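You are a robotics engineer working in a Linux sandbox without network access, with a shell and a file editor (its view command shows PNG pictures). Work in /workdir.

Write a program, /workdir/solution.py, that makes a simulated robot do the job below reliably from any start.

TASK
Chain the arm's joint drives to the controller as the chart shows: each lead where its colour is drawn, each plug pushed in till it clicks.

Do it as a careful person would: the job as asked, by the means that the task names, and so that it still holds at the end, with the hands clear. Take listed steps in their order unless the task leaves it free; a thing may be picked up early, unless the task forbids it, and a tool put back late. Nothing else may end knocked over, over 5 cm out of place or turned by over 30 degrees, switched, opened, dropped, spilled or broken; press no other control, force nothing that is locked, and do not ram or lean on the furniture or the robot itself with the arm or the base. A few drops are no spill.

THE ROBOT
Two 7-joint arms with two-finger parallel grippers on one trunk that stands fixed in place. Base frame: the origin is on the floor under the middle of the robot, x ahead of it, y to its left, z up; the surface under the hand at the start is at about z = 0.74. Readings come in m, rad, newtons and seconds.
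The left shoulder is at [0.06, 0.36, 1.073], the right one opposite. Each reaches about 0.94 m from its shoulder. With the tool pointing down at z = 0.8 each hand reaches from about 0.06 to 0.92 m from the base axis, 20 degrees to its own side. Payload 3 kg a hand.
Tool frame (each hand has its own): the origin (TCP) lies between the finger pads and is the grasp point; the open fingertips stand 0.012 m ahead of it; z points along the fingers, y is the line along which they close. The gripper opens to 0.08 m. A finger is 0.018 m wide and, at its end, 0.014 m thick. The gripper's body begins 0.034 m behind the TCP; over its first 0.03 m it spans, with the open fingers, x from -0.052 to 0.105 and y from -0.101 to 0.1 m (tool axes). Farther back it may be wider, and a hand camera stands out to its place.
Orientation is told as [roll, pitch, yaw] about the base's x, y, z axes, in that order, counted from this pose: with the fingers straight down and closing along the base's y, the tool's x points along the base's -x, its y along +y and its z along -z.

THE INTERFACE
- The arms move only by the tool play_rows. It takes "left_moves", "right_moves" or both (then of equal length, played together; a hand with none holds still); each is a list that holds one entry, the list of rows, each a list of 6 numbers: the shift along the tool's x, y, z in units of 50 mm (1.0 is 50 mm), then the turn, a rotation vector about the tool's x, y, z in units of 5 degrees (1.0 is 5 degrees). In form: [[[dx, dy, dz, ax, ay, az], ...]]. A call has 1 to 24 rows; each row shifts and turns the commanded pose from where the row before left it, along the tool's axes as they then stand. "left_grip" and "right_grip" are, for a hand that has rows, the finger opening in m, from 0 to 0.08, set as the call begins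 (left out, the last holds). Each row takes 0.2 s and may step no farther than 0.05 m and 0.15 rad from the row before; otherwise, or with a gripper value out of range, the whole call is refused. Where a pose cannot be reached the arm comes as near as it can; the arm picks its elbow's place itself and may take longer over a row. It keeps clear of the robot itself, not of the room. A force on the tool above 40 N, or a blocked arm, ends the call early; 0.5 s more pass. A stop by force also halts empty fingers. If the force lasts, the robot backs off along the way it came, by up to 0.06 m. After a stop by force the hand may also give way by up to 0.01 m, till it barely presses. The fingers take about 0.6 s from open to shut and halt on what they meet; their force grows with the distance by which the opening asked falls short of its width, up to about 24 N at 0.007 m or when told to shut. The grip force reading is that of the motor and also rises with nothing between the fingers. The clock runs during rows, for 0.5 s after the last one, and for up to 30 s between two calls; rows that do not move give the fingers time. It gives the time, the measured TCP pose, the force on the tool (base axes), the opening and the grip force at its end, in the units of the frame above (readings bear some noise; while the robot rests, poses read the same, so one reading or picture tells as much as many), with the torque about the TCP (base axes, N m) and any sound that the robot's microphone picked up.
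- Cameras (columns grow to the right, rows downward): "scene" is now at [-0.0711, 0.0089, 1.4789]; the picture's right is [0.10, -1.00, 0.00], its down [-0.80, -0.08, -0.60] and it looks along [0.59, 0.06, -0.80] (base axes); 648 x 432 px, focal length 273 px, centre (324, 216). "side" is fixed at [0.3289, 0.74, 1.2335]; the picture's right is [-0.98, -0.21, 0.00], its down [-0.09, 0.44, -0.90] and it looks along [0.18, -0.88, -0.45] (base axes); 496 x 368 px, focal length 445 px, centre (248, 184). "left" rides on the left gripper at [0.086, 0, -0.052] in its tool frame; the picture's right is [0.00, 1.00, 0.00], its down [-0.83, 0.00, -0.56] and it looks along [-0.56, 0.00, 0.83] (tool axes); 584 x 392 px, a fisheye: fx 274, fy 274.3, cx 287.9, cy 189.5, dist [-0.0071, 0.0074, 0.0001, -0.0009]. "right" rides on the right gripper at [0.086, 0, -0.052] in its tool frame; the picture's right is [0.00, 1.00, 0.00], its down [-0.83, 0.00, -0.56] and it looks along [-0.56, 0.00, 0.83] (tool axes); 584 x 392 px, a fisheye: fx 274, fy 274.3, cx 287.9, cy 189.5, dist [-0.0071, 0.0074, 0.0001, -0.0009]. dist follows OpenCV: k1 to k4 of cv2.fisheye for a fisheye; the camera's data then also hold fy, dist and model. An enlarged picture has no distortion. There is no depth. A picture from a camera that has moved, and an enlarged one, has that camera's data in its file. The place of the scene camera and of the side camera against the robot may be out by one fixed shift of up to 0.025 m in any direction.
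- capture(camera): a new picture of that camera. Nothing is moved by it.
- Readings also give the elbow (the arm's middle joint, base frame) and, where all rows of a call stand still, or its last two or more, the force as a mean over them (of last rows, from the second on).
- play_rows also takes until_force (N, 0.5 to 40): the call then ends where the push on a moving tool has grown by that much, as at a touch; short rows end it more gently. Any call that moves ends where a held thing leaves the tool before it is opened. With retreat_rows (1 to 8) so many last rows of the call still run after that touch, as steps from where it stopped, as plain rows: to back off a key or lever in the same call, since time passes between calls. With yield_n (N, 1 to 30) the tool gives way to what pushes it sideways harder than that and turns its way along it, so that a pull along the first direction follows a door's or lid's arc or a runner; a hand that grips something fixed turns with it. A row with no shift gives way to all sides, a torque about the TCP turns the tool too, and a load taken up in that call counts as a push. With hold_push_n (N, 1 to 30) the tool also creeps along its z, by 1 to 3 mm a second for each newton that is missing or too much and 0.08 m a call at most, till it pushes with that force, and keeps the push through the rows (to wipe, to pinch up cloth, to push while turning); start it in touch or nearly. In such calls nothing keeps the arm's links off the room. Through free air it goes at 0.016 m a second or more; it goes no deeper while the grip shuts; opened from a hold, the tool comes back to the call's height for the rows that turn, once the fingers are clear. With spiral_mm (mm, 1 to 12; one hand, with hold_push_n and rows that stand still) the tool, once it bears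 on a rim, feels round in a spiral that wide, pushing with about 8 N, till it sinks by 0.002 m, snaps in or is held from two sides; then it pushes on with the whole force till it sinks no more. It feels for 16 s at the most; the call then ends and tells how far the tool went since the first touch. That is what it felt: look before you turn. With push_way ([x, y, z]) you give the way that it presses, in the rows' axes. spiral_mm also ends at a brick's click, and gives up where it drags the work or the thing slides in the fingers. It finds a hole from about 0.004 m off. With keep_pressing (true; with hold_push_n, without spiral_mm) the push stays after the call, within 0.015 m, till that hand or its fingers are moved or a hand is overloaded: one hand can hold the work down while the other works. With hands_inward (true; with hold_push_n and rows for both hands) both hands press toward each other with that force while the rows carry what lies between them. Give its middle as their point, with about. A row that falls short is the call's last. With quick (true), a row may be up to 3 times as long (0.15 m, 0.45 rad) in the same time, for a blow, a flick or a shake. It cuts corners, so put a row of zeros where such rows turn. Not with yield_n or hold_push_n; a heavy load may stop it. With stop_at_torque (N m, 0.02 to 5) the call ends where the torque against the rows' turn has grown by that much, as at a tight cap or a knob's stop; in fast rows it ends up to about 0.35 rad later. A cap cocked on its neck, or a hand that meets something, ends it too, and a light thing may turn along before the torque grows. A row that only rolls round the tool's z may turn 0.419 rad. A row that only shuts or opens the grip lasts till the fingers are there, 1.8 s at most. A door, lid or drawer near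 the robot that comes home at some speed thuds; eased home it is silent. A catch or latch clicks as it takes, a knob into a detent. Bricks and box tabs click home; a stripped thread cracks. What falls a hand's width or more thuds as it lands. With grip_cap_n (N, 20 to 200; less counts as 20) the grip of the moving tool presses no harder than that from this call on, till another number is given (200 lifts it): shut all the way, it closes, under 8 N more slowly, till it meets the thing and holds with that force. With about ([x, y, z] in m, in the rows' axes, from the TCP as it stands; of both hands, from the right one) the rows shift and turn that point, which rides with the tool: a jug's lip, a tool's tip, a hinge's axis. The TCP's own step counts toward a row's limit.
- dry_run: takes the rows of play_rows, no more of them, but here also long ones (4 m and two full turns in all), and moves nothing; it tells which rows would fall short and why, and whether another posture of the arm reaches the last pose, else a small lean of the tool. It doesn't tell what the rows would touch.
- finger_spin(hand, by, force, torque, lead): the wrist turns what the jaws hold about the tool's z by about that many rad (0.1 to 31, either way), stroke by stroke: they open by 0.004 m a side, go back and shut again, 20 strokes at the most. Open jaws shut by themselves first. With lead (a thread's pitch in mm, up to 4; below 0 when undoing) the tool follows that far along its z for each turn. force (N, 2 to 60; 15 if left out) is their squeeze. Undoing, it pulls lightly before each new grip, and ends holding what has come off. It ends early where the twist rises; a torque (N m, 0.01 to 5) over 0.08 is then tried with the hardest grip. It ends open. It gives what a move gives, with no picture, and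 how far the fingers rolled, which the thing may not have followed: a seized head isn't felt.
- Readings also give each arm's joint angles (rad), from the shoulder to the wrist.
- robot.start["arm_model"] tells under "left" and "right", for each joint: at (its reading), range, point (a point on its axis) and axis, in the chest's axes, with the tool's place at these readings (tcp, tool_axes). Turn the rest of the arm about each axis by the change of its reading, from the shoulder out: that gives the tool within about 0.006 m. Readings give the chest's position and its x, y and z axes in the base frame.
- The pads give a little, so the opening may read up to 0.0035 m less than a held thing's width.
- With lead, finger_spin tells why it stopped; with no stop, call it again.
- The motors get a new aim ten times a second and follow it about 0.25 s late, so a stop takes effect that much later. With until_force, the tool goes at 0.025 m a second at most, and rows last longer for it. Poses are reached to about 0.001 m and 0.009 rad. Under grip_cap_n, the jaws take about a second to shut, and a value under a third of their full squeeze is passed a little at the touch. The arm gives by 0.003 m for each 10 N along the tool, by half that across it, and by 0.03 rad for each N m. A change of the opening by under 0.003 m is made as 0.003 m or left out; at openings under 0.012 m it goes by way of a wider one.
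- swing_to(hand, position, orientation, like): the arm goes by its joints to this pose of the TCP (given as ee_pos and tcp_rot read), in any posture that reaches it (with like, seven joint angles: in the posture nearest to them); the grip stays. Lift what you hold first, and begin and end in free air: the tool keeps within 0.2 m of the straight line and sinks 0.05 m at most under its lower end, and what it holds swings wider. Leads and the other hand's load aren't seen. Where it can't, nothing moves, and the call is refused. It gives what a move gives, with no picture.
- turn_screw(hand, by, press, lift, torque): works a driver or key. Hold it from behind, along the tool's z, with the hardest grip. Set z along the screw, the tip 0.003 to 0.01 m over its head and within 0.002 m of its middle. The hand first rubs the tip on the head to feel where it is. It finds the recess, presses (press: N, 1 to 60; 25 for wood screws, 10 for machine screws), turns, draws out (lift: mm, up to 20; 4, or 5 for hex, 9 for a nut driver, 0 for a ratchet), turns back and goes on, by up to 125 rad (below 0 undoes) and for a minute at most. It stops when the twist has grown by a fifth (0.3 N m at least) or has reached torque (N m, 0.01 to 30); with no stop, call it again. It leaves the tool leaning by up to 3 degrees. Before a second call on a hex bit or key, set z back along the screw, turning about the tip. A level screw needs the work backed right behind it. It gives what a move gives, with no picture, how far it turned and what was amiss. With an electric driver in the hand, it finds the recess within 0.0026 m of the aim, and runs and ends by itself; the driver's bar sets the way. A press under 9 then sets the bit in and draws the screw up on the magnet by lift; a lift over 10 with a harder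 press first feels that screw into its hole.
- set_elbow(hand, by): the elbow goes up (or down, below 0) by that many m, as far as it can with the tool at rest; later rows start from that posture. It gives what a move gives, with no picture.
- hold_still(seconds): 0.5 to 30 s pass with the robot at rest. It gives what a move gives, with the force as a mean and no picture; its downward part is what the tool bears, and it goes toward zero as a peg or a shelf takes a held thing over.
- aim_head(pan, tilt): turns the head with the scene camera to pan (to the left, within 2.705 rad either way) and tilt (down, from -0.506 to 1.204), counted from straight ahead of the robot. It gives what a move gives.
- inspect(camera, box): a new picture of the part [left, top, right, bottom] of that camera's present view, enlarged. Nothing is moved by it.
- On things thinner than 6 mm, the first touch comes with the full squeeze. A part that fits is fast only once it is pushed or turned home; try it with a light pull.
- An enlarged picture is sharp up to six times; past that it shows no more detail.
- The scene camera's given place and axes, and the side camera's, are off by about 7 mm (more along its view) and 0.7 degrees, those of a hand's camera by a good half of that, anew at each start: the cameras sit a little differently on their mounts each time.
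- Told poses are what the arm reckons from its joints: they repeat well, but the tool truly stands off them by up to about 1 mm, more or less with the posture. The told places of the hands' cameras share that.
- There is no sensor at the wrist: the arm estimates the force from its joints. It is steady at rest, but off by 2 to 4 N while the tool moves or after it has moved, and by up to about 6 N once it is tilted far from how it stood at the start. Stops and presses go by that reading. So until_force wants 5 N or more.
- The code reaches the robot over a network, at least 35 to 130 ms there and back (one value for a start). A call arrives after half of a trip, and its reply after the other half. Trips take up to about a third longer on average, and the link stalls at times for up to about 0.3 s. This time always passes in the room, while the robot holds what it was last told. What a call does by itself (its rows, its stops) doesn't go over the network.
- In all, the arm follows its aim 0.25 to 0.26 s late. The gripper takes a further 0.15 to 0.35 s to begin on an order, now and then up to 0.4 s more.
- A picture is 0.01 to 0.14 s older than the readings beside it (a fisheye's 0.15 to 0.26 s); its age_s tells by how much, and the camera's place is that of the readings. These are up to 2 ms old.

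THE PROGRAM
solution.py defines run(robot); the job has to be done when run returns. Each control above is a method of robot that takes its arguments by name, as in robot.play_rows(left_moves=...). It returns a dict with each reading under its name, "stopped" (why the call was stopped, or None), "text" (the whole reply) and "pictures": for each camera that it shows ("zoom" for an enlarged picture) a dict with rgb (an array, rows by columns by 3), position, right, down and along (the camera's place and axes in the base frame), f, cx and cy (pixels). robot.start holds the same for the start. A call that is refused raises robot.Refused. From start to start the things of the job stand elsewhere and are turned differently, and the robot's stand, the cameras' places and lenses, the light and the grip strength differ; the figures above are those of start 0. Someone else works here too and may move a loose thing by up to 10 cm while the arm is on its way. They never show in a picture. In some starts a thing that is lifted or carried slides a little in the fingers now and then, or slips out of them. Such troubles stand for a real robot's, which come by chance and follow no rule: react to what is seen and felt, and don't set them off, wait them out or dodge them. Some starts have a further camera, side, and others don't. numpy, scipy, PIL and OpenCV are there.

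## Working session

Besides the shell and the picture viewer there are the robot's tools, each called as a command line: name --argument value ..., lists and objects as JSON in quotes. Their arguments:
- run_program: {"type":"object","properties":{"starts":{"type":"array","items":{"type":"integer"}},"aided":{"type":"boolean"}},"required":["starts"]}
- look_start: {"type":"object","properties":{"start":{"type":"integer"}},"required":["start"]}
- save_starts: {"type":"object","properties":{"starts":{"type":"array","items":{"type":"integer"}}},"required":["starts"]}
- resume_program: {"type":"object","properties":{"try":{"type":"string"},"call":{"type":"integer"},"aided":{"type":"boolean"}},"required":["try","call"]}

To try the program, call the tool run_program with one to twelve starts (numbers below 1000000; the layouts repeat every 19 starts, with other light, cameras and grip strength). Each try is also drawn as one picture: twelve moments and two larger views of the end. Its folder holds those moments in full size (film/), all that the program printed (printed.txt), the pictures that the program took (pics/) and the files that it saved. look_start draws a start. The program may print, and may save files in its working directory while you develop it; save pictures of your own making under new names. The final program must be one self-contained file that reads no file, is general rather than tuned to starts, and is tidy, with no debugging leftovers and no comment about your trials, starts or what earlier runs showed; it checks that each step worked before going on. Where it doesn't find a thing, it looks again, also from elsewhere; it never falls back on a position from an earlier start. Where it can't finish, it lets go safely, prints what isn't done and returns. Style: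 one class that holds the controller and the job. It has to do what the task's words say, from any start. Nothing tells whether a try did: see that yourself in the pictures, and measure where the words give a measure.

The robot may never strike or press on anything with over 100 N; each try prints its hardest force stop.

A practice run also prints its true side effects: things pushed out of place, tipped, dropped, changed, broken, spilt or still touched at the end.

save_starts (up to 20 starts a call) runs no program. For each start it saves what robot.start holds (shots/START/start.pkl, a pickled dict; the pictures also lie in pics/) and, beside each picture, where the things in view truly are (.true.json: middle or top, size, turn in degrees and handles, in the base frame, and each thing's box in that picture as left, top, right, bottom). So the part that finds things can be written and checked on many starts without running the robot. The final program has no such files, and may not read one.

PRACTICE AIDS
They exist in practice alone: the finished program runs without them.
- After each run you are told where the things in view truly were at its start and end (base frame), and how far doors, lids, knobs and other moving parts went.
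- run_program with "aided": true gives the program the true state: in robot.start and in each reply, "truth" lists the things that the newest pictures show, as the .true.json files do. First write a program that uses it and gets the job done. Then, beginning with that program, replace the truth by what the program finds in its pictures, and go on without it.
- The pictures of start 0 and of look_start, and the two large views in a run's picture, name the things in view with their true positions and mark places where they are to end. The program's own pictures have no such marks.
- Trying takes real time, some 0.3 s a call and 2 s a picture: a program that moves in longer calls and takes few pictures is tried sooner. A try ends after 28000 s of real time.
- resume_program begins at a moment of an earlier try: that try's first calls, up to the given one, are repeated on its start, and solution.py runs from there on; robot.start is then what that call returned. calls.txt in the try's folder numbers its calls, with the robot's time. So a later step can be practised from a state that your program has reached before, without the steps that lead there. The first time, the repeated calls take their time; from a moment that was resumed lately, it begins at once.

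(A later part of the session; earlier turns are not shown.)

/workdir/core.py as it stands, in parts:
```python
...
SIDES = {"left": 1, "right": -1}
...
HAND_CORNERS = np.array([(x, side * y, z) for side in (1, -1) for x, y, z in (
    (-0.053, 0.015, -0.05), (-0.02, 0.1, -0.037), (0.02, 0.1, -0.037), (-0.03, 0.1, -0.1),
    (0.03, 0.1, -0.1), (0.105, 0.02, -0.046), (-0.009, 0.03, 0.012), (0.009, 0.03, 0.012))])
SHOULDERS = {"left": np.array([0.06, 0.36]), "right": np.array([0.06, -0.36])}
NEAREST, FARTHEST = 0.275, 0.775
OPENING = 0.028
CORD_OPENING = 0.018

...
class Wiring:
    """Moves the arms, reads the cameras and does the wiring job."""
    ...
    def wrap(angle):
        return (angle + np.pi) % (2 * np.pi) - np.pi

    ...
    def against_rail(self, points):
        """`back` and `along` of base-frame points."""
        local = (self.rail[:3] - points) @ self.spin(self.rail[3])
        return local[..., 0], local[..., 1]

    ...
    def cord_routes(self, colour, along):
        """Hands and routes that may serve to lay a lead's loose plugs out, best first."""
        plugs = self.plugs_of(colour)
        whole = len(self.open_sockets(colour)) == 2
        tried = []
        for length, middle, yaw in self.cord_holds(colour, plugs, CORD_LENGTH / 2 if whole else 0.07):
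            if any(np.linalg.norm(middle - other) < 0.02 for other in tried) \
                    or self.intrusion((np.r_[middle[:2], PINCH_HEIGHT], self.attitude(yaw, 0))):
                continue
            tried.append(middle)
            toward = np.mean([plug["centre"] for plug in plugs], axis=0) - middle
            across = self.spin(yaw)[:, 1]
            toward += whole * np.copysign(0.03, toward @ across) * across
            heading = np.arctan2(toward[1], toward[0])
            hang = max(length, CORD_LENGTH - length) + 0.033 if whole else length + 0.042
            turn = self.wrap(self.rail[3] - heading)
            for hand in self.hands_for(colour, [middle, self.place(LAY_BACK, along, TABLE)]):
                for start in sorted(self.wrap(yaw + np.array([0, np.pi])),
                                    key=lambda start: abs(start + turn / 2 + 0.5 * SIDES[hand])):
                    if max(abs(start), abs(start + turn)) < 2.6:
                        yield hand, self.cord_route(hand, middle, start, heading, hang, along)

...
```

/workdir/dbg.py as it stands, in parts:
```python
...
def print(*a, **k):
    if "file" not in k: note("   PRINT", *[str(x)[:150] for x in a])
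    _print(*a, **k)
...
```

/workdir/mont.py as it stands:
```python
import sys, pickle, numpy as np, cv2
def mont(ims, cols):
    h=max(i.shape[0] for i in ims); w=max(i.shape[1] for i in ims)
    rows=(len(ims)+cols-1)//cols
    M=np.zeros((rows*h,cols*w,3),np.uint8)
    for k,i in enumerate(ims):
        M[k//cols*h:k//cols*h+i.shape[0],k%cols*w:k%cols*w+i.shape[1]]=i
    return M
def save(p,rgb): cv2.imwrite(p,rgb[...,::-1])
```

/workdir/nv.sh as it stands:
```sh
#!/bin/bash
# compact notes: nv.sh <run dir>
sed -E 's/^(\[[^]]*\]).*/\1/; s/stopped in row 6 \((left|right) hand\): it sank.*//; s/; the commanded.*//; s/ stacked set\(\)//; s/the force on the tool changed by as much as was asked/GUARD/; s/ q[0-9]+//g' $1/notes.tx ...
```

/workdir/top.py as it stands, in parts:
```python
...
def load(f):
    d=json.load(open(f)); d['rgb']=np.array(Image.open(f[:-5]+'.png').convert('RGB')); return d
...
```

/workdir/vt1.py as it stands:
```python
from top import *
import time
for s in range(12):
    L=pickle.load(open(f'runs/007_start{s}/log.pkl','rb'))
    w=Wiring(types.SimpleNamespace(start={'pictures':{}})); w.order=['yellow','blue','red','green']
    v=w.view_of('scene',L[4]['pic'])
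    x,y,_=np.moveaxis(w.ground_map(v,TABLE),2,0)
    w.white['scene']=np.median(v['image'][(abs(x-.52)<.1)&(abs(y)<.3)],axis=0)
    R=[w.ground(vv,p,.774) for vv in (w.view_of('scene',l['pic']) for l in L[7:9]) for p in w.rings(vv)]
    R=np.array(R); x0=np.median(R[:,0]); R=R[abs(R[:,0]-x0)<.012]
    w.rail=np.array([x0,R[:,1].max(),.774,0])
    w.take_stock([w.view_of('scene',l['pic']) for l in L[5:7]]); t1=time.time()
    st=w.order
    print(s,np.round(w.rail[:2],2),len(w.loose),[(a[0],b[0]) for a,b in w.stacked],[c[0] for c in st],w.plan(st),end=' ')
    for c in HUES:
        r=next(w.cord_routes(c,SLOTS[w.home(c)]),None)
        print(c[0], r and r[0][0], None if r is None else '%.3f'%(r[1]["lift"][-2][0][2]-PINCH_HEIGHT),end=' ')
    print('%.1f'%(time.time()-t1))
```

```bash
cd /workdir && python3 - <<'EOF'
s=open('core.py').read()
a='''                for start in sorted(self.wrap(yaw + np.array([0, np.pi])),
                                    key=lambda start: abs(start + turn / 2 + 0.5 * SIDES[hand])):
'''
b='''                easiest = np.arctan2(*(middle[:2] - SHOULDERS[hand])[::-1]) + WRIST_MIDDLE
                for start in sorted(self.wrap(yaw + np.array([0, np.pi])),
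                                    key=lambda start: abs(start + turn / 2 - easiest)):
'''
assert a in s
s=s.replace(a,b).replace('NEAREST, FARTHEST = 0.275, 0.775\n','NEAREST, FARTHEST = 0.275, 0.775\nWRIST_MIDDLE = -np.pi / 4\n')
open('core.py','w').write(s)
EOF
cat core.py dbg.py > solution.py; python3 vt1.py | head -2
```

```text
0 [0.6  0.24] 8 [] ['y', 'b', 'r', 'g'] ('red', 5) r l 0.178 y l 0.178 g r 0.179 b r 0.179 0.6
1 [0.67 0.3 ] 8 [('b', 'g')] ['y', 'b', 'r', 'g'] ('blue', 4) r r 0.178 y l 0.178 g r 0.195 b l 0.178 0.7
```

run_program --starts '[0,2,3,4,7,8,9,14]' --aided true

```text
start 0: the program ran to its end; ended at 1175 s after 724 calls; force stops 0; side effects: none; picture: runs/017_start0/film.png
truly, at the start (base frame, m): network lead middle [0.438, -0.098, 0.743]; network plug middle [0.541, -0.075, 0.747], turned -101.0 degrees; network plug middle [0.524, -0.158, 0.747], turned -101.0 degrees; network lead middle [0.373, 0.232, 0.743]; network plug middle [0.478, 0.22, 0.747], turned -120.0 degrees; network plug middle [0.436, 0.147, 0.747], turned -120.0 degrees; network lead middle [0.397, -0.277, 0.743]; network plug middle [0.497, -0.242, 0.747], turned -95.0 degrees; network plug middle [0.49, -0.326, 0.747], turned -95.0 degrees; network lead middle [0.457, 0.094, 0.743]; network plug middle [0.551, 0.153, 0.747], turned -91.0 degrees; network plug middle [0.55, 0.069, 0.747], turned -90.0 degrees; wiring chart middle [0.848, 0.098, 0.873], turned -86.0 degrees
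truly, at the end (base frame, m): network lead middle [0.501, 0.187, 0.762]; network plug middle [0.596, 0.238, 0.774], turned -90.0 degrees; network plug middle [0.596, 0.137, 0.775], turned -90.0 degrees; network lead middle [0.501, 0.042, 0.761]; network plug middle [0.596, 0.093, 0.774], turned -90.0 degrees; network plug middle [0.596, -0.008, 0.774], turned -90.0 degrees; network lead middle [0.502, -0.102, 0.758]; network plug middle [0.596, -0.052, 0.774], turned -90.0 degrees; network plug middle [0.596, -0.153, 0.774], turned -90.0 degrees; network lead middle [0.478, -0.276, 0.753]; network plug middle [0.534, -0.198, 0.747], turned -86.0 degrees; network plug middle [0.596, -0.298, 0.774], turned -91.0 degrees
Not plugged in: green

start 2: the program ran to its end; ended at 981 s after 611 calls; force stops 0; side effects: none; picture: runs/017_start2/film.png
truly, at the start (base frame, m): network lead middle [0.539, -0.009, 0.743]; network plug middle [0.643, -0.026, 0.747], turned -123.0 degrees; network plug middle [0.597, -0.097, 0.747], turned -123.0 degrees; network lead middle [0.49, 0.29, 0.743]; network plug middle [0.595, 0.279, 0.747], turned -119.0 degrees; network plug middle [0.554, 0.206, 0.747], turned -119.0 degrees; network lead middle [0.422, -0.065, 0.743]; network plug middle [0.528, -0.068, 0.747], turned -115.0 degrees; network plug middle [0.492, -0.144, 0.747], turned -115.0 degrees; network lead middle [0.541, 0.132, 0.743]; network plug middle [0.645, 0.121, 0.747], turned -120.0 degrees; network plug middle [0.604, 0.047, 0.747], turned -120.0 degrees
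truly, at the end (base frame, m): network lead middle [0.602, 0.237, 0.759]; network plug middle [0.696, 0.288, 0.774], turned -90.0 degrees; network plug middle [0.696, 0.187, 0.774], turned -90.0 degrees; network lead middle [0.584, 0.089, 0.753]; network plug middle [0.658, 0.145, 0.747], turned -91.0 degrees; network plug middle [0.696, 0.042, 0.774], turned -91.0 degrees; network lead middle [0.601, -0.052, 0.762]; network plug middle [0.696, -0.002, 0.774], turned -90.0 degrees; network plug middle [0.696, -0.103, 0.775], turned -90.0 degrees; network lead middle [0.602, -0.197, 0.761]; network plug middle [0.696, -0.147, 0.774], turned -90.0 degrees; network plug middle [0.696, -0.248, 0.774], turned -90.0 degrees
blue lead: stopped in row 2 (left hand): the force on the tool changed by as much as was asked; the commanded pose now lies on the row's line, as far along as the tool got; looking again
blue lead: no hand can take the plug; looking again
blue lead: no hand can take the plug; looking again
blue lead: no hand can take the plug; looking again
blue lead: no hand can take the plug; looking again
blue lead: no hand can take the plug; looking again
Not plugged in: blue

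start 3: the program ran to its end; ended at 1173 s after 812 calls; force stops 0; side effects: none; picture: runs/017_start3/film.png
truly, at the start (base frame, m): network lead middle [0.287, 0.016, 0.743]; network plug middle [0.387, 0.05, 0.747], turned -95.0 degrees; network plug middle [0.379, -0.034, 0.747], turned -95.0 degrees; network lead middle [0.367, 0.325, 0.743]; network plug middle [0.467, 0.358, 0.747], turned -95.0 degrees; network plug middle [0.46, 0.275, 0.747], turned -95.0 degrees; network lead middle [0.328, -0.162, 0.743]; network plug middle [0.419, -0.109, 0.747], turned -83.0 degrees; network plug middle [0.429, -0.192, 0.747], turned -83.0 degrees; network lead middle [0.367, 0.137, 0.743]; network plug middle [0.462, 0.182, 0.747], turned -88.0 degrees; network plug middle [0.465, 0.098, 0.747], turned -88.0 degrees; wiring chart middle [0.725, 0.089, 0.873], turned -93.0 degrees
truly, at the end (base frame, m): network lead middle [0.335, 0.057, 0.743]; network plug middle [0.429, 0.116, 0.747], turned -81.0 degrees; network plug middle [0.432, 0.013, 0.747], turned -85.0 degrees; network lead middle [0.401, 0.195, 0.772]; network plug middle [0.495, 0.243, 0.773], turned -90.0 degrees; network plug middle [0.496, 0.142, 0.774], turned -91.0 degrees; network lead middle [0.34, 0.051, 0.749]; network plug middle [0.433, 0.088, 0.747], turned -96.0 degrees; network plug middle [0.439, 0.009, 0.762], turned -91.0 degrees; network lead middle [0.402, -0.097, 0.76]; network plug middle [0.496, -0.047, 0.774], turned -90.0 degrees; network plug middle [0.496, -0.148, 0.774], turned -90.0 degrees
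ere it was seen; looking again
yellow lead: the cord is no longer where it was seen; looking again
yellow lead: the cord is no longer where it was seen; looking again
yellow lead: the cord is no longer where it was seen; looking again
yellow lead: the cord is no longer where it was seen; looking again
yellow lead: the cord is no longer where it was seen; looking again
yellow lead: the cord is no longer where it was seen; looking again
yellow lead: the cord is no longer where it was seen; looking again
yellow lead: the cord is no longer where it was seen; looking again
yellow lead: the cord is no longer where it was seen; looking again
yellow lead: the cord is no longer where it was seen; looking again
yellow lead: the cord is no longer where it was seen; looking again
yellow lead: the cord is no longer where it was seen; looking again
yellow lead: the cord is no longer where it was seen; looking again
blue lead: no hand can take the plug; looking again
blue lead: stopped in row 5 (left hand): the force on the tool changed by as much as was asked; the commanded pose now lies on the row's line, as far along as the tool got; looking again
blue lead: no hand can take the plug; looking again
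red lead: stopped in row 4 (right hand): the force on the tool changed by as much as was asked; the commanded pose now lies on the row's line, as far along as the tool got; looking again
red lead: the cord is no longer where it was seen; looking again
red lead: stopped in row 4 (right hand): the force on the tool changed by as much as was asked; the commanded pose now lies on the row's line, as far along as the tool got; looking again
red lead: the cord is no longer where it was seen; looking again
red lead: stopped in row 4 (right hand): the force on the tool changed by as much as was asked; the commanded pose now lies on the row's line, as far along as the tool got; looking again
red lead: the cord is no longer where it was seen; looking again
red lead: stopped in row 3 (right hand): the force on the tool changed by as much as was asked; the commanded pose now lies on the row's line, as far along as the tool got; looking again
red lead: the cord is no longer where it was seen; looking again
red lead: stopped in row 3 (right hand): the force on the tool changed by as much as was asked; the commanded pose now lies on the row's line, as far along as the tool got; looking again
red lead: the cord is no longer where it was seen; looking again
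Not plugged in: yellow, blue, red

start 4: the program ran to its end; ended at 1405 s after 882 calls; force stops 0; side effects: none; picture: runs/017_start4/film.png
truly, at the start (base frame, m): network lead middle [0.515, -0.149, 0.743]; network plug middle [0.609, -0.102, 0.747], turned -87.0 degrees; network plug middle [0.613, -0.186, 0.747], turned -87.0 degrees; network lead middle [0.388, 0.09, 0.743]; network plug middle [0.488, 0.123, 0.747], turned -95.0 degrees; network plug middle [0.48, 0.039, 0.747], turned -95.0 degrees; network lead middle [0.437, -0.312, 0.743]; network plug middle [0.494, -0.223, 0.747], turned -56.0 degrees; network plug middle [0.54, -0.293, 0.747], turned -56.0 degrees; network lead middle [0.402, -0.054, 0.743]; network plug middle [0.497, -0.01, 0.747], turned -89.0 degrees; network plug middle [0.499, -0.094, 0.747], turned -88.0 degrees
truly, at the end (base frame, m): network lead middle [0.552, 0.19, 0.757]; network plug middle [0.646, 0.238, 0.774], turned -90.0 degrees; network plug middle [0.646, 0.138, 0.774], turned -92.0 degrees; network lead middle [0.523, 0.028, 0.754]; network plug middle [0.584, 0.09, 0.748], turned -86.0 degrees; network plug middle [0.646, -0.008, 0.774], turned -91.0 degrees; network lead middle [0.551, -0.102, 0.76]; network plug middle [0.646, -0.052, 0.774], turned -90.0 degrees; network plug middle [0.646, -0.153, 0.774], turned -91.0 degrees; network lead middle [0.534, -0.25, 0.753]; network plug middle [0.609, -0.189, 0.747], turned -87.0 degrees; network plug middle [0.646, -0.298, 0.774], turned -91.0 degrees
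blue lead: no hand can take the plug; looking again
blue lead: stopped in row 4 (left hand): the force on the tool changed by as much as was asked; the commanded pose now lies on the row's line, as far along as the tool got; looking again
blue lead: no hand can take the plug; looking again
blue lead: no hand can take the plug; looking again
green lead: no hand can take the plug; looking again
green lead: no hand can take the plug; looking again
green lead: no hand can take the plug; looking again
green lead: no hand can take the plug; looking again
green lead: no hand can take the plug; looking again
Not plugged in: blue, green

start 7: the program ran to its end; ended at 2013 s after 1208 calls; force stops 0; side effects: none; picture: runs/017_start7/film.png
truly, at the start (base frame, m): network lead middle [0.316, -0.072, 0.743]; network plug middle [0.421, -0.078, 0.747], turned -117.0 degrees; network plug middle [0.383, -0.153, 0.747], turned -117.0 degrees; network lead middle [0.309, 0.253, 0.743]; network plug middle [0.408, 0.289, 0.747], turned -94.0 degrees; network plug middle [0.403, 0.205, 0.747], turned -94.0 degrees; network lead middle [0.352, -0.344, 0.743]; network plug middle [0.42, -0.263, 0.747], turned -64.0 degrees; network plug middle [0.457, -0.338, 0.747], turned -64.0 degrees; network lead middle [0.305, 0.107, 0.743]; network plug middle [0.409, 0.098, 0.747], turned -118.0 degrees; network plug middle [0.369, 0.024, 0.747], turned -118.0 degrees; wiring chart middle [0.753, 0.037, 0.873], turned -79.0 degrees
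truly, at the end (base frame, m): network lead middle [0.402, 0.186, 0.757]; network plug middle [0.496, 0.238, 0.774], turned -90.0 degrees; network plug middle [0.495, 0.137, 0.773], turned -91.0 degrees; network lead middle [0.393, 0.008, 0.755]; network plug middle [0.455, 0.078, 0.748], turned -78.0 degrees; network plug middle [0.496, -0.008, 0.774], turned -91.0 degrees; network lead middle [0.383, -0.106, 0.753]; network plug middle [0.457, -0.048, 0.747], turned -92.0 degrees; network plug middle [0.496, -0.153, 0.774], turned -91.0 degrees; network lead middle [0.384, -0.25, 0.753]; network plug middle [0.458, -0.194, 0.747], turned -90.0 degrees; network plug middle [0.496, -0.298, 0.774], turned -91.0 degrees
yellow lead: the plug did not click; looking again
yellow lead: stopped in row 4 (left hand): the force on the tool changed by as much as was asked; the commanded pose now lies on the row's line, as far along as the tool got; looking again
blue lead: stopped in row 4 (right hand): the force on the tool changed by as much as was asked; the commanded pose now lies on the row's line, as far along as the tool got; looking again
blue lead: no hand can take the plug; looking again
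blue lead: stopped in row 4 (left hand): the force on the tool changed by as much as was asked; the commanded pose now lies on the row's line, as far along as the tool got; looking again
blue lead: no hand can take the plug; looking again
red lead: no hand can take the plug; looking again
red lead: no hand can take the plug; looking again
red lead: no hand can take the plug; looking again
green lead: the arm fell short; looking again
green lead: no hand can take the plug; looking again
green lead: no hand can take the plug; looking again
Not plugged in: blue, red, green

start 8: the program ran to its end; ended at 1557 s after 974 calls; force stops 0; side effects: none; picture: runs/017_start8/film.png
truly, at the start (base frame, m): network lead middle [0.4, -0.153, 0.744]; network plug middle [0.507, -0.114, 0.747], turned -105.0 degrees; network plug middle [0.484, -0.195, 0.747], turned -106.0 degrees; network lead middle [0.306, 0.141, 0.744]; network plug middle [0.407, 0.171, 0.747], turned -97.0 degrees; network plug middle [0.397, 0.088, 0.748], turned -96.0 degrees; network lead middle [0.265, -0.206, 0.743]; network plug middle [0.36, -0.16, 0.748], turned -88.0 degrees; network plug middle [0.363, -0.243, 0.747], turned -87.0 degrees; network lead middle [0.385, 0.06, 0.743]; network plug middle [0.488, 0.08, 0.747], turned -102.0 degrees; network plug middle [0.47, -0.002, 0.747], turned -102.0 degrees; wiring chart middle [0.756, -0.102, 0.873], turned -93.0 degrees
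truly, at the end (base frame, m): network lead middle [0.455, 0.118, 0.758]; network plug middle [0.546, 0.188, 0.774], turned -90.0 degrees; network plug middle [0.546, 0.087, 0.773], turned -90.0 degrees; network lead middle [0.433, -0.01, 0.753]; network plug middle [0.505, 0.051, 0.747], turned -88.0 degrees; network plug middle [0.546, -0.058, 0.774], turned -91.0 degrees; network lead middle [0.452, -0.154, 0.759]; network plug middle [0.546, -0.102, 0.774], turned -90.0 degrees; network plug middle [0.546, -0.203, 0.774], turned -90.0 degrees; network lead middle [0.387, -0.297, 0.743]; network plug middle [0.481, -0.247, 0.747], turned -89.0 degrees; network plug middle [0.484, -0.349, 0.747], turned -96.0 degrees
blue lead: no hand can take the plug; looking again
blue lead: stopped in row 4 (left hand): the force on the tool changed by as much as was asked; the commanded pose now lies on the row's line, as far along as the tool got; looking again
blue lead: no hand can take the plug; looking again
blue lead: no hand can take the plug; looking again
Not plugged in: blue, green

start 9: the program ran to its end; ended at 1261 s after 761 calls; force stops 0; side effects: none; picture: runs/017_start9/film.png
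truly, at the start (base frame, m): network lead middle [0.459, -0.121, 0.743]; network plug middle [0.557, -0.084, 0.747], turned -92.0 degrees; network plug middle [0.553, -0.168, 0.747], turned -93.0 degrees; network lead middle [0.354, 0.021, 0.743]; network plug middle [0.452, 0.061, 0.748], turned -91.0 degrees; network plug middle [0.45, -0.023, 0.747], turned -91.0 degrees; network lead middle [0.383, -0.176, 0.745]; network plug middle [0.485, -0.151, 0.748], turned -101.0 degrees; network plug middle [0.47, -0.234, 0.747], turned -99.0 degrees; network lead middle [0.463, 0.066, 0.743]; network plug middle [0.552, 0.122, 0.747], turned -81.0 degrees; network plug middle [0.565, 0.039, 0.747], turned -81.0 degrees; wiring chart middle [0.871, -0.056, 0.873], turned -85.0 degrees
truly, at the end (base frame, m): network lead middle [0.501, 0.138, 0.761]; network plug middle [0.596, 0.188, 0.774], turned -90.0 degrees; network plug middle [0.596, 0.087, 0.774], turned -90.0 degrees; network lead middle [0.501, -0.007, 0.761]; network plug middle [0.596, 0.043, 0.774], turned -90.0 degrees; network plug middle [0.596, -0.057, 0.775], turned -90.0 degrees; network lead middle [0.501, -0.153, 0.761]; network plug middle [0.596, -0.102, 0.774], turned -90.0 degrees; network plug middle [0.596, -0.203, 0.774], turned -90.0 degrees; network lead middle [0.44, -0.299, 0.743]; network plug middle [0.531, -0.246, 0.747], turned -87.0 degrees; network plug middle [0.54, -0.35, 0.747], turned -95.0 degrees
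yellow lead: stopped in row 4 (left hand): the force on the tool changed by as much as was asked; the commanded pose now lies on the row's line, as far along as the tool got; looking again
yellow lead: stopped in row 5 (right hand): the force on the tool changed by as much as was asked; the commanded pose now lies on the row's line, as far along as the tool got; looking again
Not plugged in: green

start 14: the program ran to its end; ended at 1133 s after 734 calls; force stops 0; side effects: none; picture: runs/017_start14/film.png
truly, at the start (base frame, m): network lead middle [0.419, 0.021, 0.743]; network plug middle [0.516, 0.063, 0.747], turned -90.0 degrees; network plug middle [0.515, -0.021, 0.747], turned -90.0 degrees; network lead middle [0.262, 0.306, 0.743]; network plug middle [0.352, 0.362, 0.747], turned -81.0 degrees; network plug middle [0.364, 0.279, 0.747], turned -81.0 degrees; network lead middle [0.338, -0.165, 0.743]; network plug middle [0.414, -0.092, 0.747], turned -70.0 degrees; network plug middle [0.444, -0.171, 0.747], turned -70.0 degrees; network lead middle [0.397, 0.237, 0.743]; network plug middle [0.488, 0.299, 0.747], turned -86.0 degrees; network plug middle [0.494, 0.215, 0.747], turned -86.0 degrees; wiring chart middle [0.76, 0.221, 0.873], turned -90.0 degrees
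truly, at the end (base frame, m): network lead middle [0.452, 0.342, 0.758]; network plug middle [0.546, 0.388, 0.774], turned -90.0 degrees; network plug middle [0.545, 0.288, 0.773], turned -92.0 degrees; network lead middle [0.432, 0.191, 0.754]; network plug middle [0.503, 0.256, 0.748], turned -86.0 degrees; network plug middle [0.546, 0.143, 0.774], turned -91.0 degrees; network lead middle [0.451, 0.048, 0.761]; network plug middle [0.546, 0.098, 0.774], turned -90.0 degrees; network plug middle [0.546, -0.003, 0.774], turned -90.0 degrees; network lead middle [0.452, -0.11, 0.762]; network plug middle [0.546, -0.047, 0.774], turned -90.0 degrees; network plug middle [0.546, -0.148, 0.775], turned -90.0 degrees
yellow lead: the plug is no longer where it was seen; looking again
yellow lead: the arm fell short; looking again
blue lead: stopped in row 4 (left hand): the force on the tool changed by as much as was asked; the commanded pose now lies on the row's line, as far along as the tool got; looking again
blue lead: no hand can take the plug; looking again
blue lead: no hand can take the plug; looking again
Not plugged in: blue
```

```bash
cd /workdir && bash nv.sh runs/017_start0 250 | tail -n +2; python3 top.py runs/017_start0 0:21 3
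```

```text
[39s r 31s] CARRY red to 651 | cord right [270. 513.] moved 1.4 hang 0.180 w 0.0034
[98s r 120s] CARRY green to 485 | cord right [209. 152.] moved 2.0 hang 0.180 w 0.0034
[159s r 203s] CARRY blue to 195 | cord right [287. -23.] moved 1.2 hang 0.178 w 0.0034
[220s r 293s] CARRY yellow to 50 | cord left [225. 329.] moved 0.5 hang 0.181 w 0.0034
[282s r 394s] CARRY red to 340 | cord right [223. 652.] moved 0.8 hang 0.179 w 0.0038
[342s r 495s] SEAT Y(75,-1 y1 e1,-1,0) in 0 | take left Y(75,-1 y1 e-0,0,-1) w 0.0163 z 0.7565 j6 -0.553 | push True back 28.6 along -0.7 z +9.2 [0.0085, 0.0002, 0.0001] w 0.0163
[374s r 542s] SEAT Y(62,105 y-21 e1,-0,-0) in 1 | take left Y(63,106 y-20 e1,-1,0) w 0.0163 z 0.7560 j6 -0.401 | push True back 28.2 along -0.5 z +8.9 [0.01, -0.0001, 0.0003] w 0.0163
[413s r 594s] SEAT B(67,245 y0 e1,-1,-1) in 3 | take right B(70,244 y0 e-1,1,-0) w 0.0163 z 0.7562 j6 0.169 | push True back 29.4 along -1.2 z +9.1 [0.0083, 0.0003, 0.0001] w 0.0163
[447s r 636s] SEAT B(61,137 y19 e1,-2,0) in 2 | take left B(62,137 y18 e-0,-1,1) w 0.0163 z 0.7568 j6 0.178 | push True back 28.8 along -0.7 z +9.4 [0.0084, 0.0001, 0.0007] w 0.0163
[480s r 683s] SEAT R(68,292 y1 e0,-1,0) in 4 | take right R(69,292 y1 e-1,1,0) w 0.0163 z 0.7572 j6 0.044 | push True back 27.9 along -1.4 z +9.3 [0.0081, 0.0002, 0.0001] w 0.0163
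[514s r 730s] SHIFT R(54,387 y-16 e1,-0,-0) to 391 | take right R(55,387 y-15 e-1,1,0) w 0.0163 z 0.7591 j6 0.143
[546s r 767s] SEAT R(69,395 y-27 e1,-1,-0) in 5 | take right R(70,395 y-27 e-1,0,-0) w 0.0163 z 0.7563 j6 0.005 | push True back 27.9 along -1.1 z +8.9 [0.0086, 0.0007, 0.0001] w 0.0163
[580s r 810s] SEAT G(64,444 y-13 e0,-1,-0) in 6 | no hand CARRY green to 485 | cord right [222. 483.] moved 1.8 hang 0.180 w 0.0034
[640s r 900s] SHIFT G(72,422 y-3 e0,-1,-1) to 435 | take right G(72,422 y-3 e-1,1,1) w 0.0163 z 0.7577 j6 0.311
[668s r 936s] SEAT G(79,436 y0 e0,-1,-0) in 6 | no hand CARRY green to 485 | cord right [227. 508.] moved 2.0 hang 0.181 w 0.0034
[727s r 1015s] SEAT G(68,436 y-9 e-0,-1,0) in 6 | no hand SHIFT G(68,436 y-9 e-0,-1,0) to 435 | take right G(69,435 y-10 e-0,0,0) w 0.0163 z 0.7574 j6 0.293
[756s r 1044s] SEAT G(79,435 y-1 e1,-1,-1) in 6 | no hand CARRY green to 485 | cord right [229. 506.] moved 1.0 hang 0.181 w 0.0034
[820s r 1136s] SEAT G(67,435 y-9 e-0,-1,0) in 6 | no hand SEAT G(83,531 y-9 e-0,-1,-0) in 7 | take right G(83,530 y-9 e-1,-1,-0) w 0.0163 z 0.7564 j6 0.527 | push True back 27.1 along -1.3 z +9.1 [0.009, 0.0008, 0.0003] w 0.0163
[860s r 1181s] SEAT G(60,431 y16 e-0,-1,-0) in 6 | no hand CARRY green to 435 | cord right [141. 486.] moved 1.0 hang 0.112 w 0.0034
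[906s r 1241s] SHIFT G(119,410 y34 e-0,-2,-0) to 435 | take right G(120,410 y34 e-2,0,0) w 0.0163 z 0.7569 j6 0.229
[938s r 1283s] SEAT G(74,435 y7 e1,-1,-0) in 6 | no hand CARRY green to 435 | cord right [161. 478.] moved 1.1 hang 0.111 w 0.0034
[984s r 1352s] SHIFT G(118,412 y32 e-0,-2,1) to 435 | take right G(119,412 y31 e-1,1,1) w 0.0163 z 0.7565 j6 0.236
[1018s r 1391s] SEAT G(74,436 y4 e-0,-1,-1) in 6 | no hand CARRY green to 435 | cord right [164. 478.] moved 1.8 hang 0.114 w 0.0034
[1064s r 1458s] SHIFT G(113,410 y26 e-0,-2,-3) to 435 | take right G(114,410 y28 e-0,1,-0) w 0.0163 z 0.7578 j6 0.243
[1097s r 1496s] SEAT G(75,435 y4 e-0,-1,-1) in 6 | no hand CARRY green to 435 | cord right [164. 474.] moved 1.0 hang 0.112 w 0.0034
[1144s r 1560s] SHIFT G(117,409 y28 e0,-2,-1) to 435 | take right G(119,409 y30 e1,0,0) w 0.0163 z 0.7572 j6 0.237
[1175s r 1594s] | PRINT Not plugged in: green

27 21
```

View /workdir/view/m1.png

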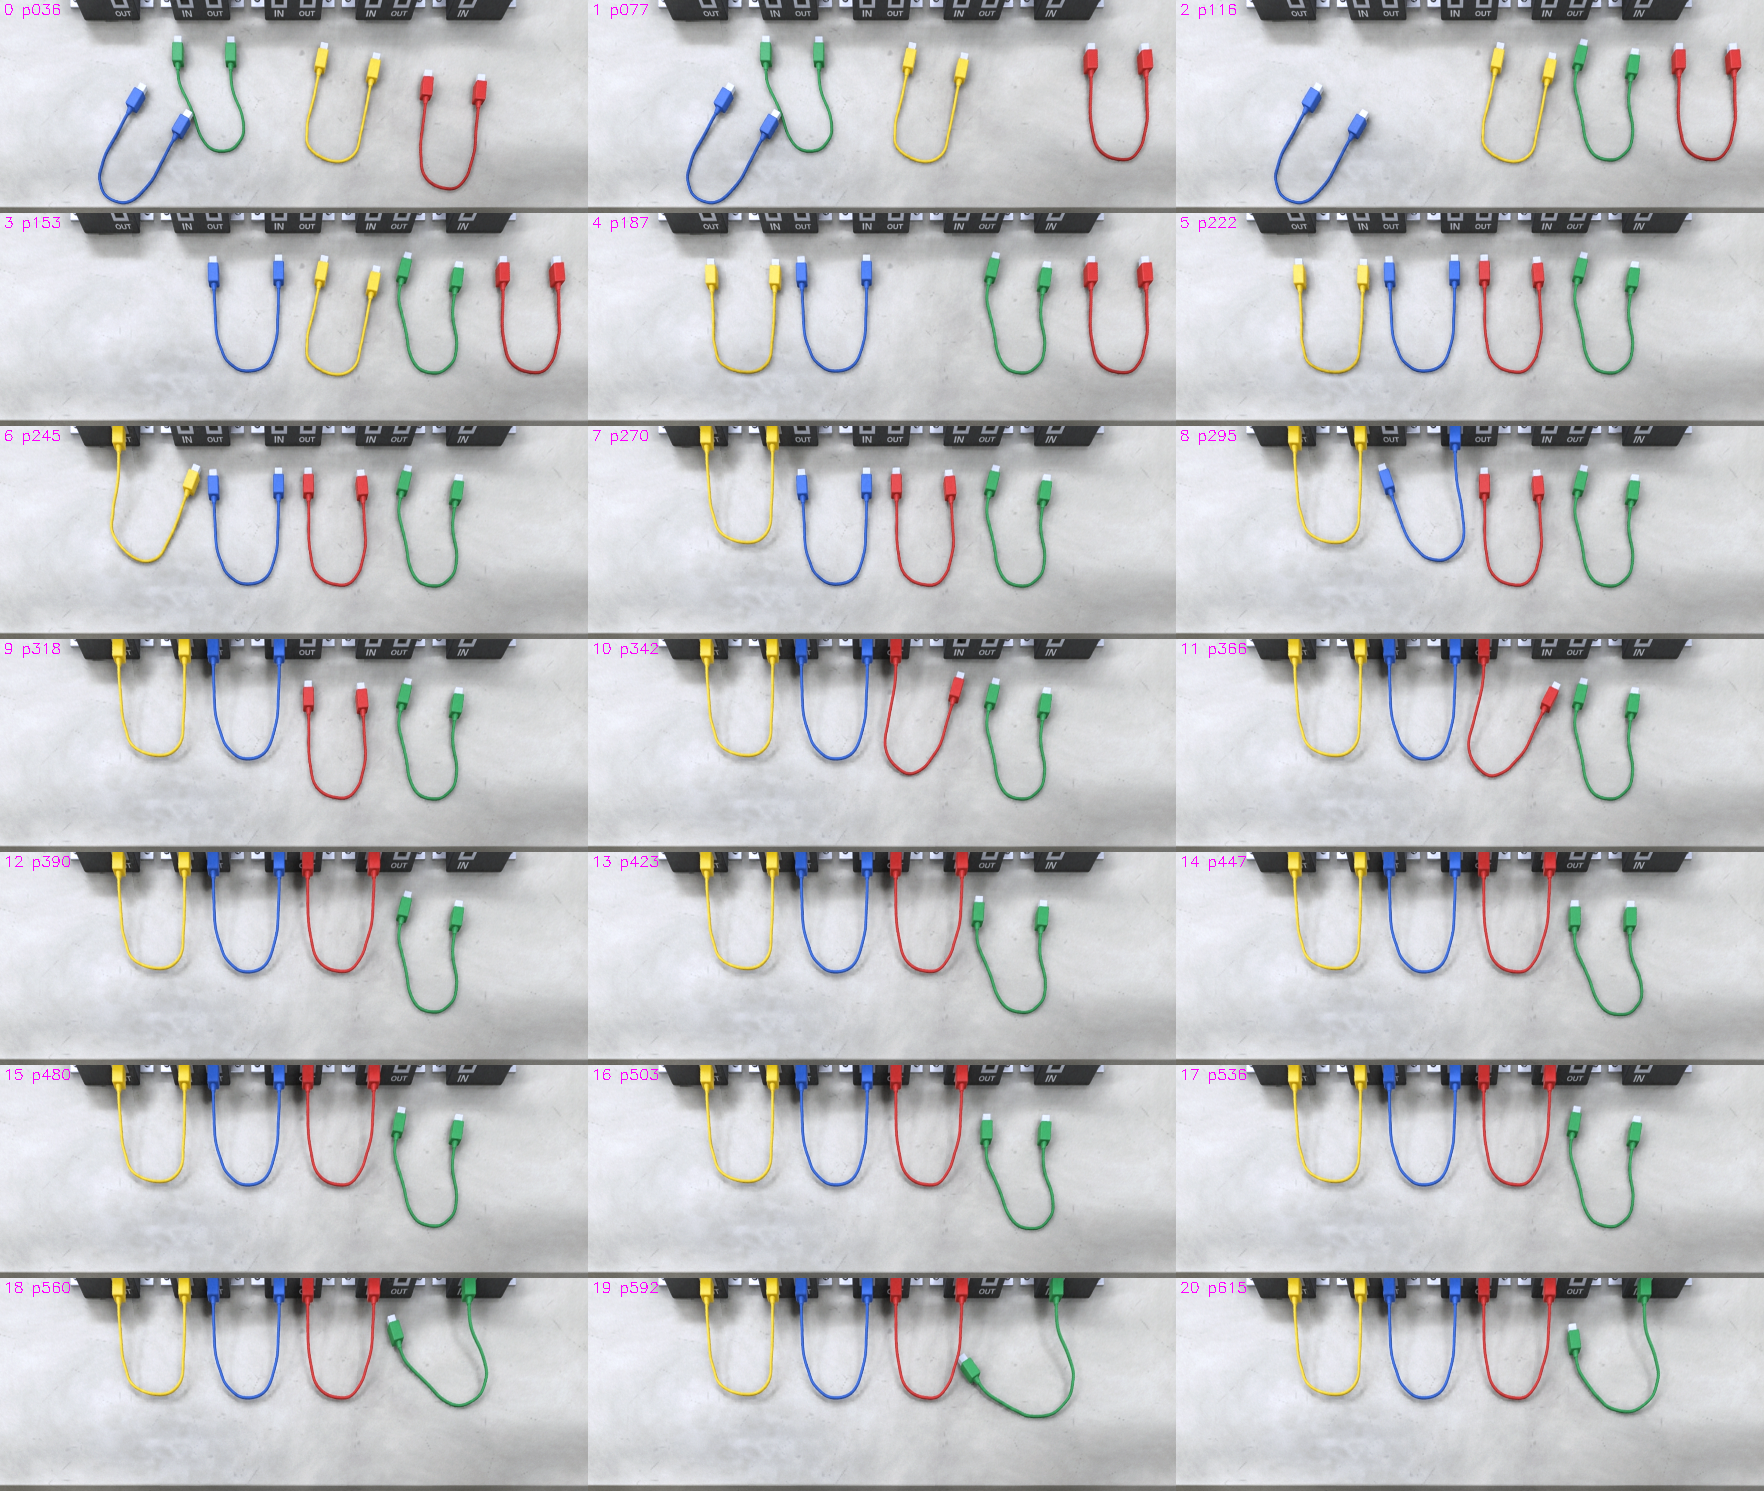

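```bash
cd /workdir && sed -i 's/s\/ q\[0-9\]+\/\/g/s\/ q[0-9]+\/\/g; s\/ \\[-?[0-9.e-]+, -?[0-9.e-]+, -?[0-9.e-]+\\] w 0.016[0-9]\/\/; s\/ e-?[0-2],-?[0-2],-?[0-2]\\)\/)\/g; s\/ w 0.016[23] z 0.75[0-9]*\/\/; s\/ w 0.003[0-9]\/\/; s\/ hang 0.1(7[89]|8[012])\/\/; s\/play_rows t=[0-9.]* heard=None\/\/; s\/ [(](left|right) hand[)]\/\//' nv.sh; for s in 3 7; do echo "== $s"; bash nv.sh runs/017_start$s 300 | sed -n 2,17p; done; head -5 runs/017_start3/notes.txt | cut -c1-200
```

```text
== 3
[46s r 38s] CARRY green to -115 | cord left [199. 251.] moved 0.7 w 0.0182 | PRINT green lead: the cord is no longer where it was seen; looking again
[59s r 49s] CARRY green to 195 | cord right [199. 251.] moved 1.1
[120s r 137s] CARRY yellow to -115 | cord left [276. 367.] moved 0.7 w 0.0182 | PRINT yellow lead: the cord is no longer where it was seen; looking again
[135s r 150s] CARRY yellow to 340 | cord right [276. 370.] moved 0.6
[194s r 239s] CARRY red to 651 | cord left [238. 558.] moved 0.2 w 0.0182 | PRINT red lead: the cord is no longer where it was seen; looking again
[212s r 256s] CARRY red to -115 | cord left [238. 556.] moved 0.7 w 0.0182 | PRINT red lead: the cord is no longer where it was seen; looking again
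[228s r 270s] CARRY red to 651 | cord right [238. 556.] moved 1.1 | ! | None SHORT | ! | None SHORT | miss right [ 0.287 -0.262 | 0.868] err [ | 0.8 | 0. | -90.9] {} [-0.253, 0.127, 0.471, 3.032, -0.571, 0.159, -0.672] | ! | None SHORT | ! | None SHORT | miss right [ 0.287 -0.262 | 0.98 ] err [ | 0.
[286s r 368s] CARRY green to 485 | cord right [222. 197.] moved 0.8 w 0.0028
[348s r 476s] CARRY blue to 195 | cord right [201. | 58.] moved 0.7
[411s r 583s] CARRY yellow to 50 | dry-r | dry-r | cord left [223. 340.] moved 1.0 w 0.0182 | PRINT yellow lead: the cord is no longer where it was seen; looking again
[426s r 598s] CARRY yellow to 50 | dry-r | dry-r | cord left [223. 340.] moved 0.3 w 0.0182 | PRINT yellow lead: the cord is no longer where it was seen; looking again
[440s r 614s] CARRY yellow to 50 | dry-r | dry-r | cord left [222. 338.] moved 0.6 w 0.0182 | PRINT yellow lead: the cord is no longer where it was seen; looking again
[456s r 630s] CARRY yellow to 50 | dry-r | dry-r | cord left [223. 340.] moved 0.5 w 0.0182 | PRINT yellow lead: the cord is no longer where it was seen; looking again
[470s r 646s] CARRY yellow to 50 | dry-r | dry-r | cord left [223. 341.] moved 0.8 w 0.0182 | PRINT yellow lead: the cord is no longer where it was seen; looking again
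[485s r 662s] CARRY yellow to 50 | dry-r | dry-r | cord left [223. 340.] moved 1.2 w 0.0182 | PRINT yellow lead: the cord is no longer where it was seen; looking again
[500s r 679s] CARRY yellow to 50 | dry-r | dry-r | cord left [222. 338.] moved 0.2 w 0.0182 | PRINT yellow lead: the cord is no longer where it was seen; looking again
== 7
[42s r 32s] CARRY green to 195 | cord right [253. 102.] moved 0.3
[105s r 122s] CARRY blue to 50 | cord right [259. -20.] moved 0.4
[168s r 210s] CARRY blue to -115 | cord left [223. | 50.] moved 1.0
[233s r 306s] CARRY yellow to 50 | cord left [243. 287.] moved 0.7
[294s r 415s] CARRY red to 340 | cord left [209. 608.] moved 0.8 w 0.003
[358s r 525s] CARRY green to 485 | cord right [225. 198.] moved 0.2
[426s r 638s] CARRY blue to 195 | dry-r | dry-r | cord left [ 224. -113.] moved 0.9
[490s r 749s] SEAT Y(77,-3 y2) in 0 | take right Y(77,-3 y2) w 0.0161 z 0.7574 j6 0.613 | push True back 28.0 along -0.0 z +9.7
[529s r 794s] SEAT Y(55,96 y-15) in 1 | take right Y(56,96 y-15) w 0.0161 z 0.7567 j6 0.616 | ! | push False back 33.7 along -0.3 z +8.2 | ! | stopped in row 3: GUARD | PRINT yellow lead: the plug did not click; looking again
[571s r 842s] SHIFT Y(59,109 y-24) to 101 | ! | stopped in row 4: GUARD | ! | stopped in row 4: GUARD | miss left [0.45 | 0.129 0.759] err [ 0.2 -0.4 | 9.7] {'guard': 8, 'step': 0.002} [0.578, 0.443, 0.094, 2.594, 0.62, -0.164, -0.398] | take left Y(59,109 y-24) w 0.0281 z 0.7690 j6 -0.164 | PRINT y
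[596s r 862s] CARRY yellow to 101 | cord right [149. | 67.] moved 1.7 hang 0.112
[648s r 945s] SEAT Y(110,115 y-31 e-1,1,0 t89 h16) in 1 | take right Y(110,115 y-32 e-2,-0,1 t89 h16) w 0.0161 z 0.7568 j6 0.55 | push True back 28.1 along -0.0 z +9.6
[688s r 989s] SEAT B(70,141 y4) in 2 | no hand SEAT B(70,243 y2) in 3 | take left B(71,243 y1) j6 -0.03 | push True back 27.9 along +0.9 z +9.8
[726s r 1032s] SEAT B(61,135 y19) in 2 | no hand SHIFT B(61,135 y19) to 145 | take right B(61,135 y19) w 0.0161 z 0.7593 j6 0.265
[762s r 1073s] SEAT B(71,141 y23) in 2 | no hand CARRY blue to 145 | cord right [162. 187.] moved 0.6 hang 0.113 w 0.003
[812s r 1148s] SEAT B(56,147 y2) in 2 | no hand SHIFT B(56,147 y2) to 145 | take right B(57,147 y3) w 0.0161 z 0.7599 j6 0.363
calib left [  0.7 -17.   19.5   0.    0.   15.4] [188.19293 189.86154 171.86005]
calib right [0.1 4.3 2.3 0.  0.  2.5] [135.53442  129.83542  109.559555]
fit_rail [6, 5, 7] [ 0.1 -0.1 -0.1  0.   0.   0. ]
rail [510.6 388.5 774.1  -2.2] scene [-13.5  10.2   4.8  -8.8  10.    1.1]
chart ['yellow', 'blue', 'red', 'green']
```

```bash
cd /workdir && grep -h -n 'hold_push' runs/017_start7/calls.log | sed -n 2p | cut -c1-1200; python3 - <<'EOF'
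import re,glob,pickle,types
from core import *
for d in sorted(glob.glob('runs/017_*')):
    w=Wiring(types.SimpleNamespace(start={'pictures':{}})); w.__dict__.update(pickle.load(open(d+'/calib.pkl','rb')))
    last=None
    for l in open(d+'/calls.log'):
        if 'changed by as much' in l:
            h='left' if 'left_moves' in l else 'right'
            g=lambda k: np.array(eval(re.search(h+'_'+k+r': (\[.*?\])',l).group(1)))
            p,r,f=g('ee_pos'),g('tcp_rot'),g('wrist_force'); b,a=w.against_rail(p)
            R=Rotation.from_euler('xyz',r).as_matrix()@np.diag([-1.,1,-1]); C=p+HAND_CORNERS@R.T; cb,ca=w.against_rail(C); k=cb.argmin()
            s='%s %s b%d a%d z%.1f rot%s f%s corner%d b%.0f a%d z%d'%(d[9:],h[0],b*1e3,a*1e3,p[2]*1e3-740,np.degrees(r).round().astype(int).tolist(),f.round().astype(int).tolist(),k%8,cb[k]*1e3,ca[k]*1e3,C[k,2]*1e3-740)
            if last is None or np.linalg.norm(p-last)>.004: print(l.split()[0],s)
            last=p
EOF
ls runs/017_start3/pics | grep zoom.png | head -8 | tr '\n' ' '; grep -h calib runs/01[3-7]*/notes.txt | cut -c1-60 | sort -u
```

```text
277:277 play_rows {'right_moves': 6, 'hold_push_n': 28, 'spiral_mm': 5, 'push_way': [-0.897379517003546, 0.002209931738345211, 0.44125402962941257]} clock: 556.2 | left_ee_pos: [0.3308, 0.5797, 1.0803] | left_tcp_rot: [-0.002, 0.005, -0.002] | left_wrist_force: [-0.3, -0.7, -1.9] | left_mean force: [-0.63, -0.99, -1.75] | left_moment: [0.01, -0.04, -0.01] | left_grip_width: 0.018 | left_finger_force: 0.0 | left_joint angles: [0.332, -0.988, -0.836, 2.594, -0.679, 1.396, -0.075] | left_elbow: [-0.141, 0.494, 1.293] | right_ee_pos: [0.476, 0.1378, 0.7828] | right_tcp_rot: [0.0, -0.414, -0.007] | right_wrist_force: [-2.1, 0.7, 1.9] | right_mean force: [-8.87, 0.21, 1.34] | right_moment: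 [-0.08, -0.06, 0.01] | right_grip_width: 0.0161 | right_finger_force: 32.4 | right_joint angles: [0.745, 0.703, 0.143, 1.89, -1.016, 0.475, 1.752] | right_elbow: [0.248, -0.1709, 1.2613] | right joints allow a turn about the tool's z of: [1.745, -5.411] | the right tool went since the first touch: [0.0064, 0.0, 0.0001] | chest position: [0.0, 0.0002, 1.073] | chest axes: [[1.0, 0.0, 0.0], [0.0, 1.
434 start14 l b53 a131 z41.2 rot[1, -14, 6] f[0, -2, 4] corner0 b13 a142 z102
307 start2 l b82 a146 z23.7 rot[0, -14, 0] f[0, 0, 0] corner0 b43 a131 z84
579 start3 r b77 a298 z27.9 rot[0, 0, -6] f[-1, -2, 1] corner0 b23 a289 z77
370 start4 l b56 a123 z39.3 rot[0, -14, 13] f[0, 0, 5] corner0 b15 a130 z100
279 start7 r b82 a101 z20.8 rot[0, -26, 0] f[1, 0, 2] corner0 b57 a115 z89
293 start7 l b60 a110 z29.3 rot[0, -14, -24] f[0, 0, 0] corner1 b10 a23 z69
486 start7 r b55 a131 z40.8 rot[0, -14, 6] f[0, -1, 5] corner0 b15 a141 z102
427 start8 l b54 a130 z39.8 rot[0, -14, 8] f[-2, 0, 4] corner0 b14 a139 z101
237 start9 l b69 a94 z24.6 rot[0, -26, -16] f[0, 0, 1] corner1 b40 a-1 z66
008_zoom.png 009_zoom.png 010_zoom.png 013_zoom.png 017_zoom.png 021_zoom.png 024_zoom.png 027_zoom.png calib left [  0.7 -17.   19.5   0.    0.   15.4] [188.19293 
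calib left [  3.2   2.7   2.7   0.    0.  -12.1] [174.26779 
calib left [ 0.5  2.8 -9.5  0.   0.   0.3] [183.88123 179.82
calib left [ 0.5  2.8 -9.5  0.   0.   0.4] [183.35446 179.31
calib left [ 0.5  2.9 -9.5  0.   0.   1.2] [183.72282 179.67
calib left [ 0.7 -1.3  0.1  0.   0.  -4.3] [183.30429 173.51
calib left [ 0.7 -1.4  0.   0.   0.  -3.8] [184.74402 174.81
calib left [ 2.  -2.7 -8.7  0.   0.  -8.8] [237.2293  223.04
calib left [ 3.6  0.6  0.6  0.   0.  -4.7] [178.305   175.27
calib left [ 3.6  0.7  0.6  0.   0.  -4.2] [164.80911 162.03
calib left [-0.4  0.9  1.6  0.   0.   5.7] [158.09567 155.04
calib left [-0.4  0.9  1.6  0.   0.   5.8] [156.59476 153.57
calib left [-0.4  0.9  1.6  0.   0.   5.8] [156.59477 153.58
calib left [-0.7 -1.1 -8.3  0.   0.  -7.8] [202.66153 202.80
calib left [-0.7 -1.1 -8.3  0.   0.  -8.1] [198.01236 198.19
calib left [-0.8 -1.1 -8.2  0.   0.  -7.9] [199.07668 199.17
calib left [-3.5  3.1 -1.2  0.   0.   3.8] [189.75714 179.14
calib right [  5.7  -0.6   5.4   0.    0.  -10.3] [159.2306 
calib right [ 0.3  3.4  3.6  0.   0.  -3.7] [181.0319  176.8
calib right [ 0.3  3.4  3.6  0.   0.  -4.2] [180.98238 176.8
calib right [ 0.4  3.4  3.6  0.   0.  -3.7] [182.10892 178.0
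calib right [ 0.6 -0.9 -9.5  0.   0.  -1.6] [174.96686 165.4
calib right [ 1.8  0.7 -8.1  0.   0.  -5.7] [175.28865 169.9
calib right [ 1.8  0.7 -8.1  0.   0.  -6.1] [176.06058 170.7
calib right [ 1.8  0.7 -8.1  0.   0.  -6.4] [176.14792 170.8
calib right [ 5.8 -0.5  5.5  0.   0.  -9.6] [165.99916 163.6
calib right [-0.6  2.3  0.8  0.   0.  -0.3] [155.98093 147.3
calib right [-0.7  4.1 -2.2  0.   0.   1.6] [181.27774 170.4
calib right [-0.8  4.1 -2.2  0.   0.   0.1] [180.37497 169.5
calib right [-2.6  0.9 -8.1  0.   0.   0.8] [194.82152 193.8
calib right [-2.6  0.9 -8.1  0.   0.   1.3] [195.39542 194.2
calib right [-2.6  0.9 -8.1  0.   0.   1.6] [196.88611 195.8
calib right [0.1 4.3 2.3 0.  0.  2.5] [135.53442  129.83542 
calib right [2.  4.8 1.2 0.  0.  0.6] [167.38309 161.84015 1
```

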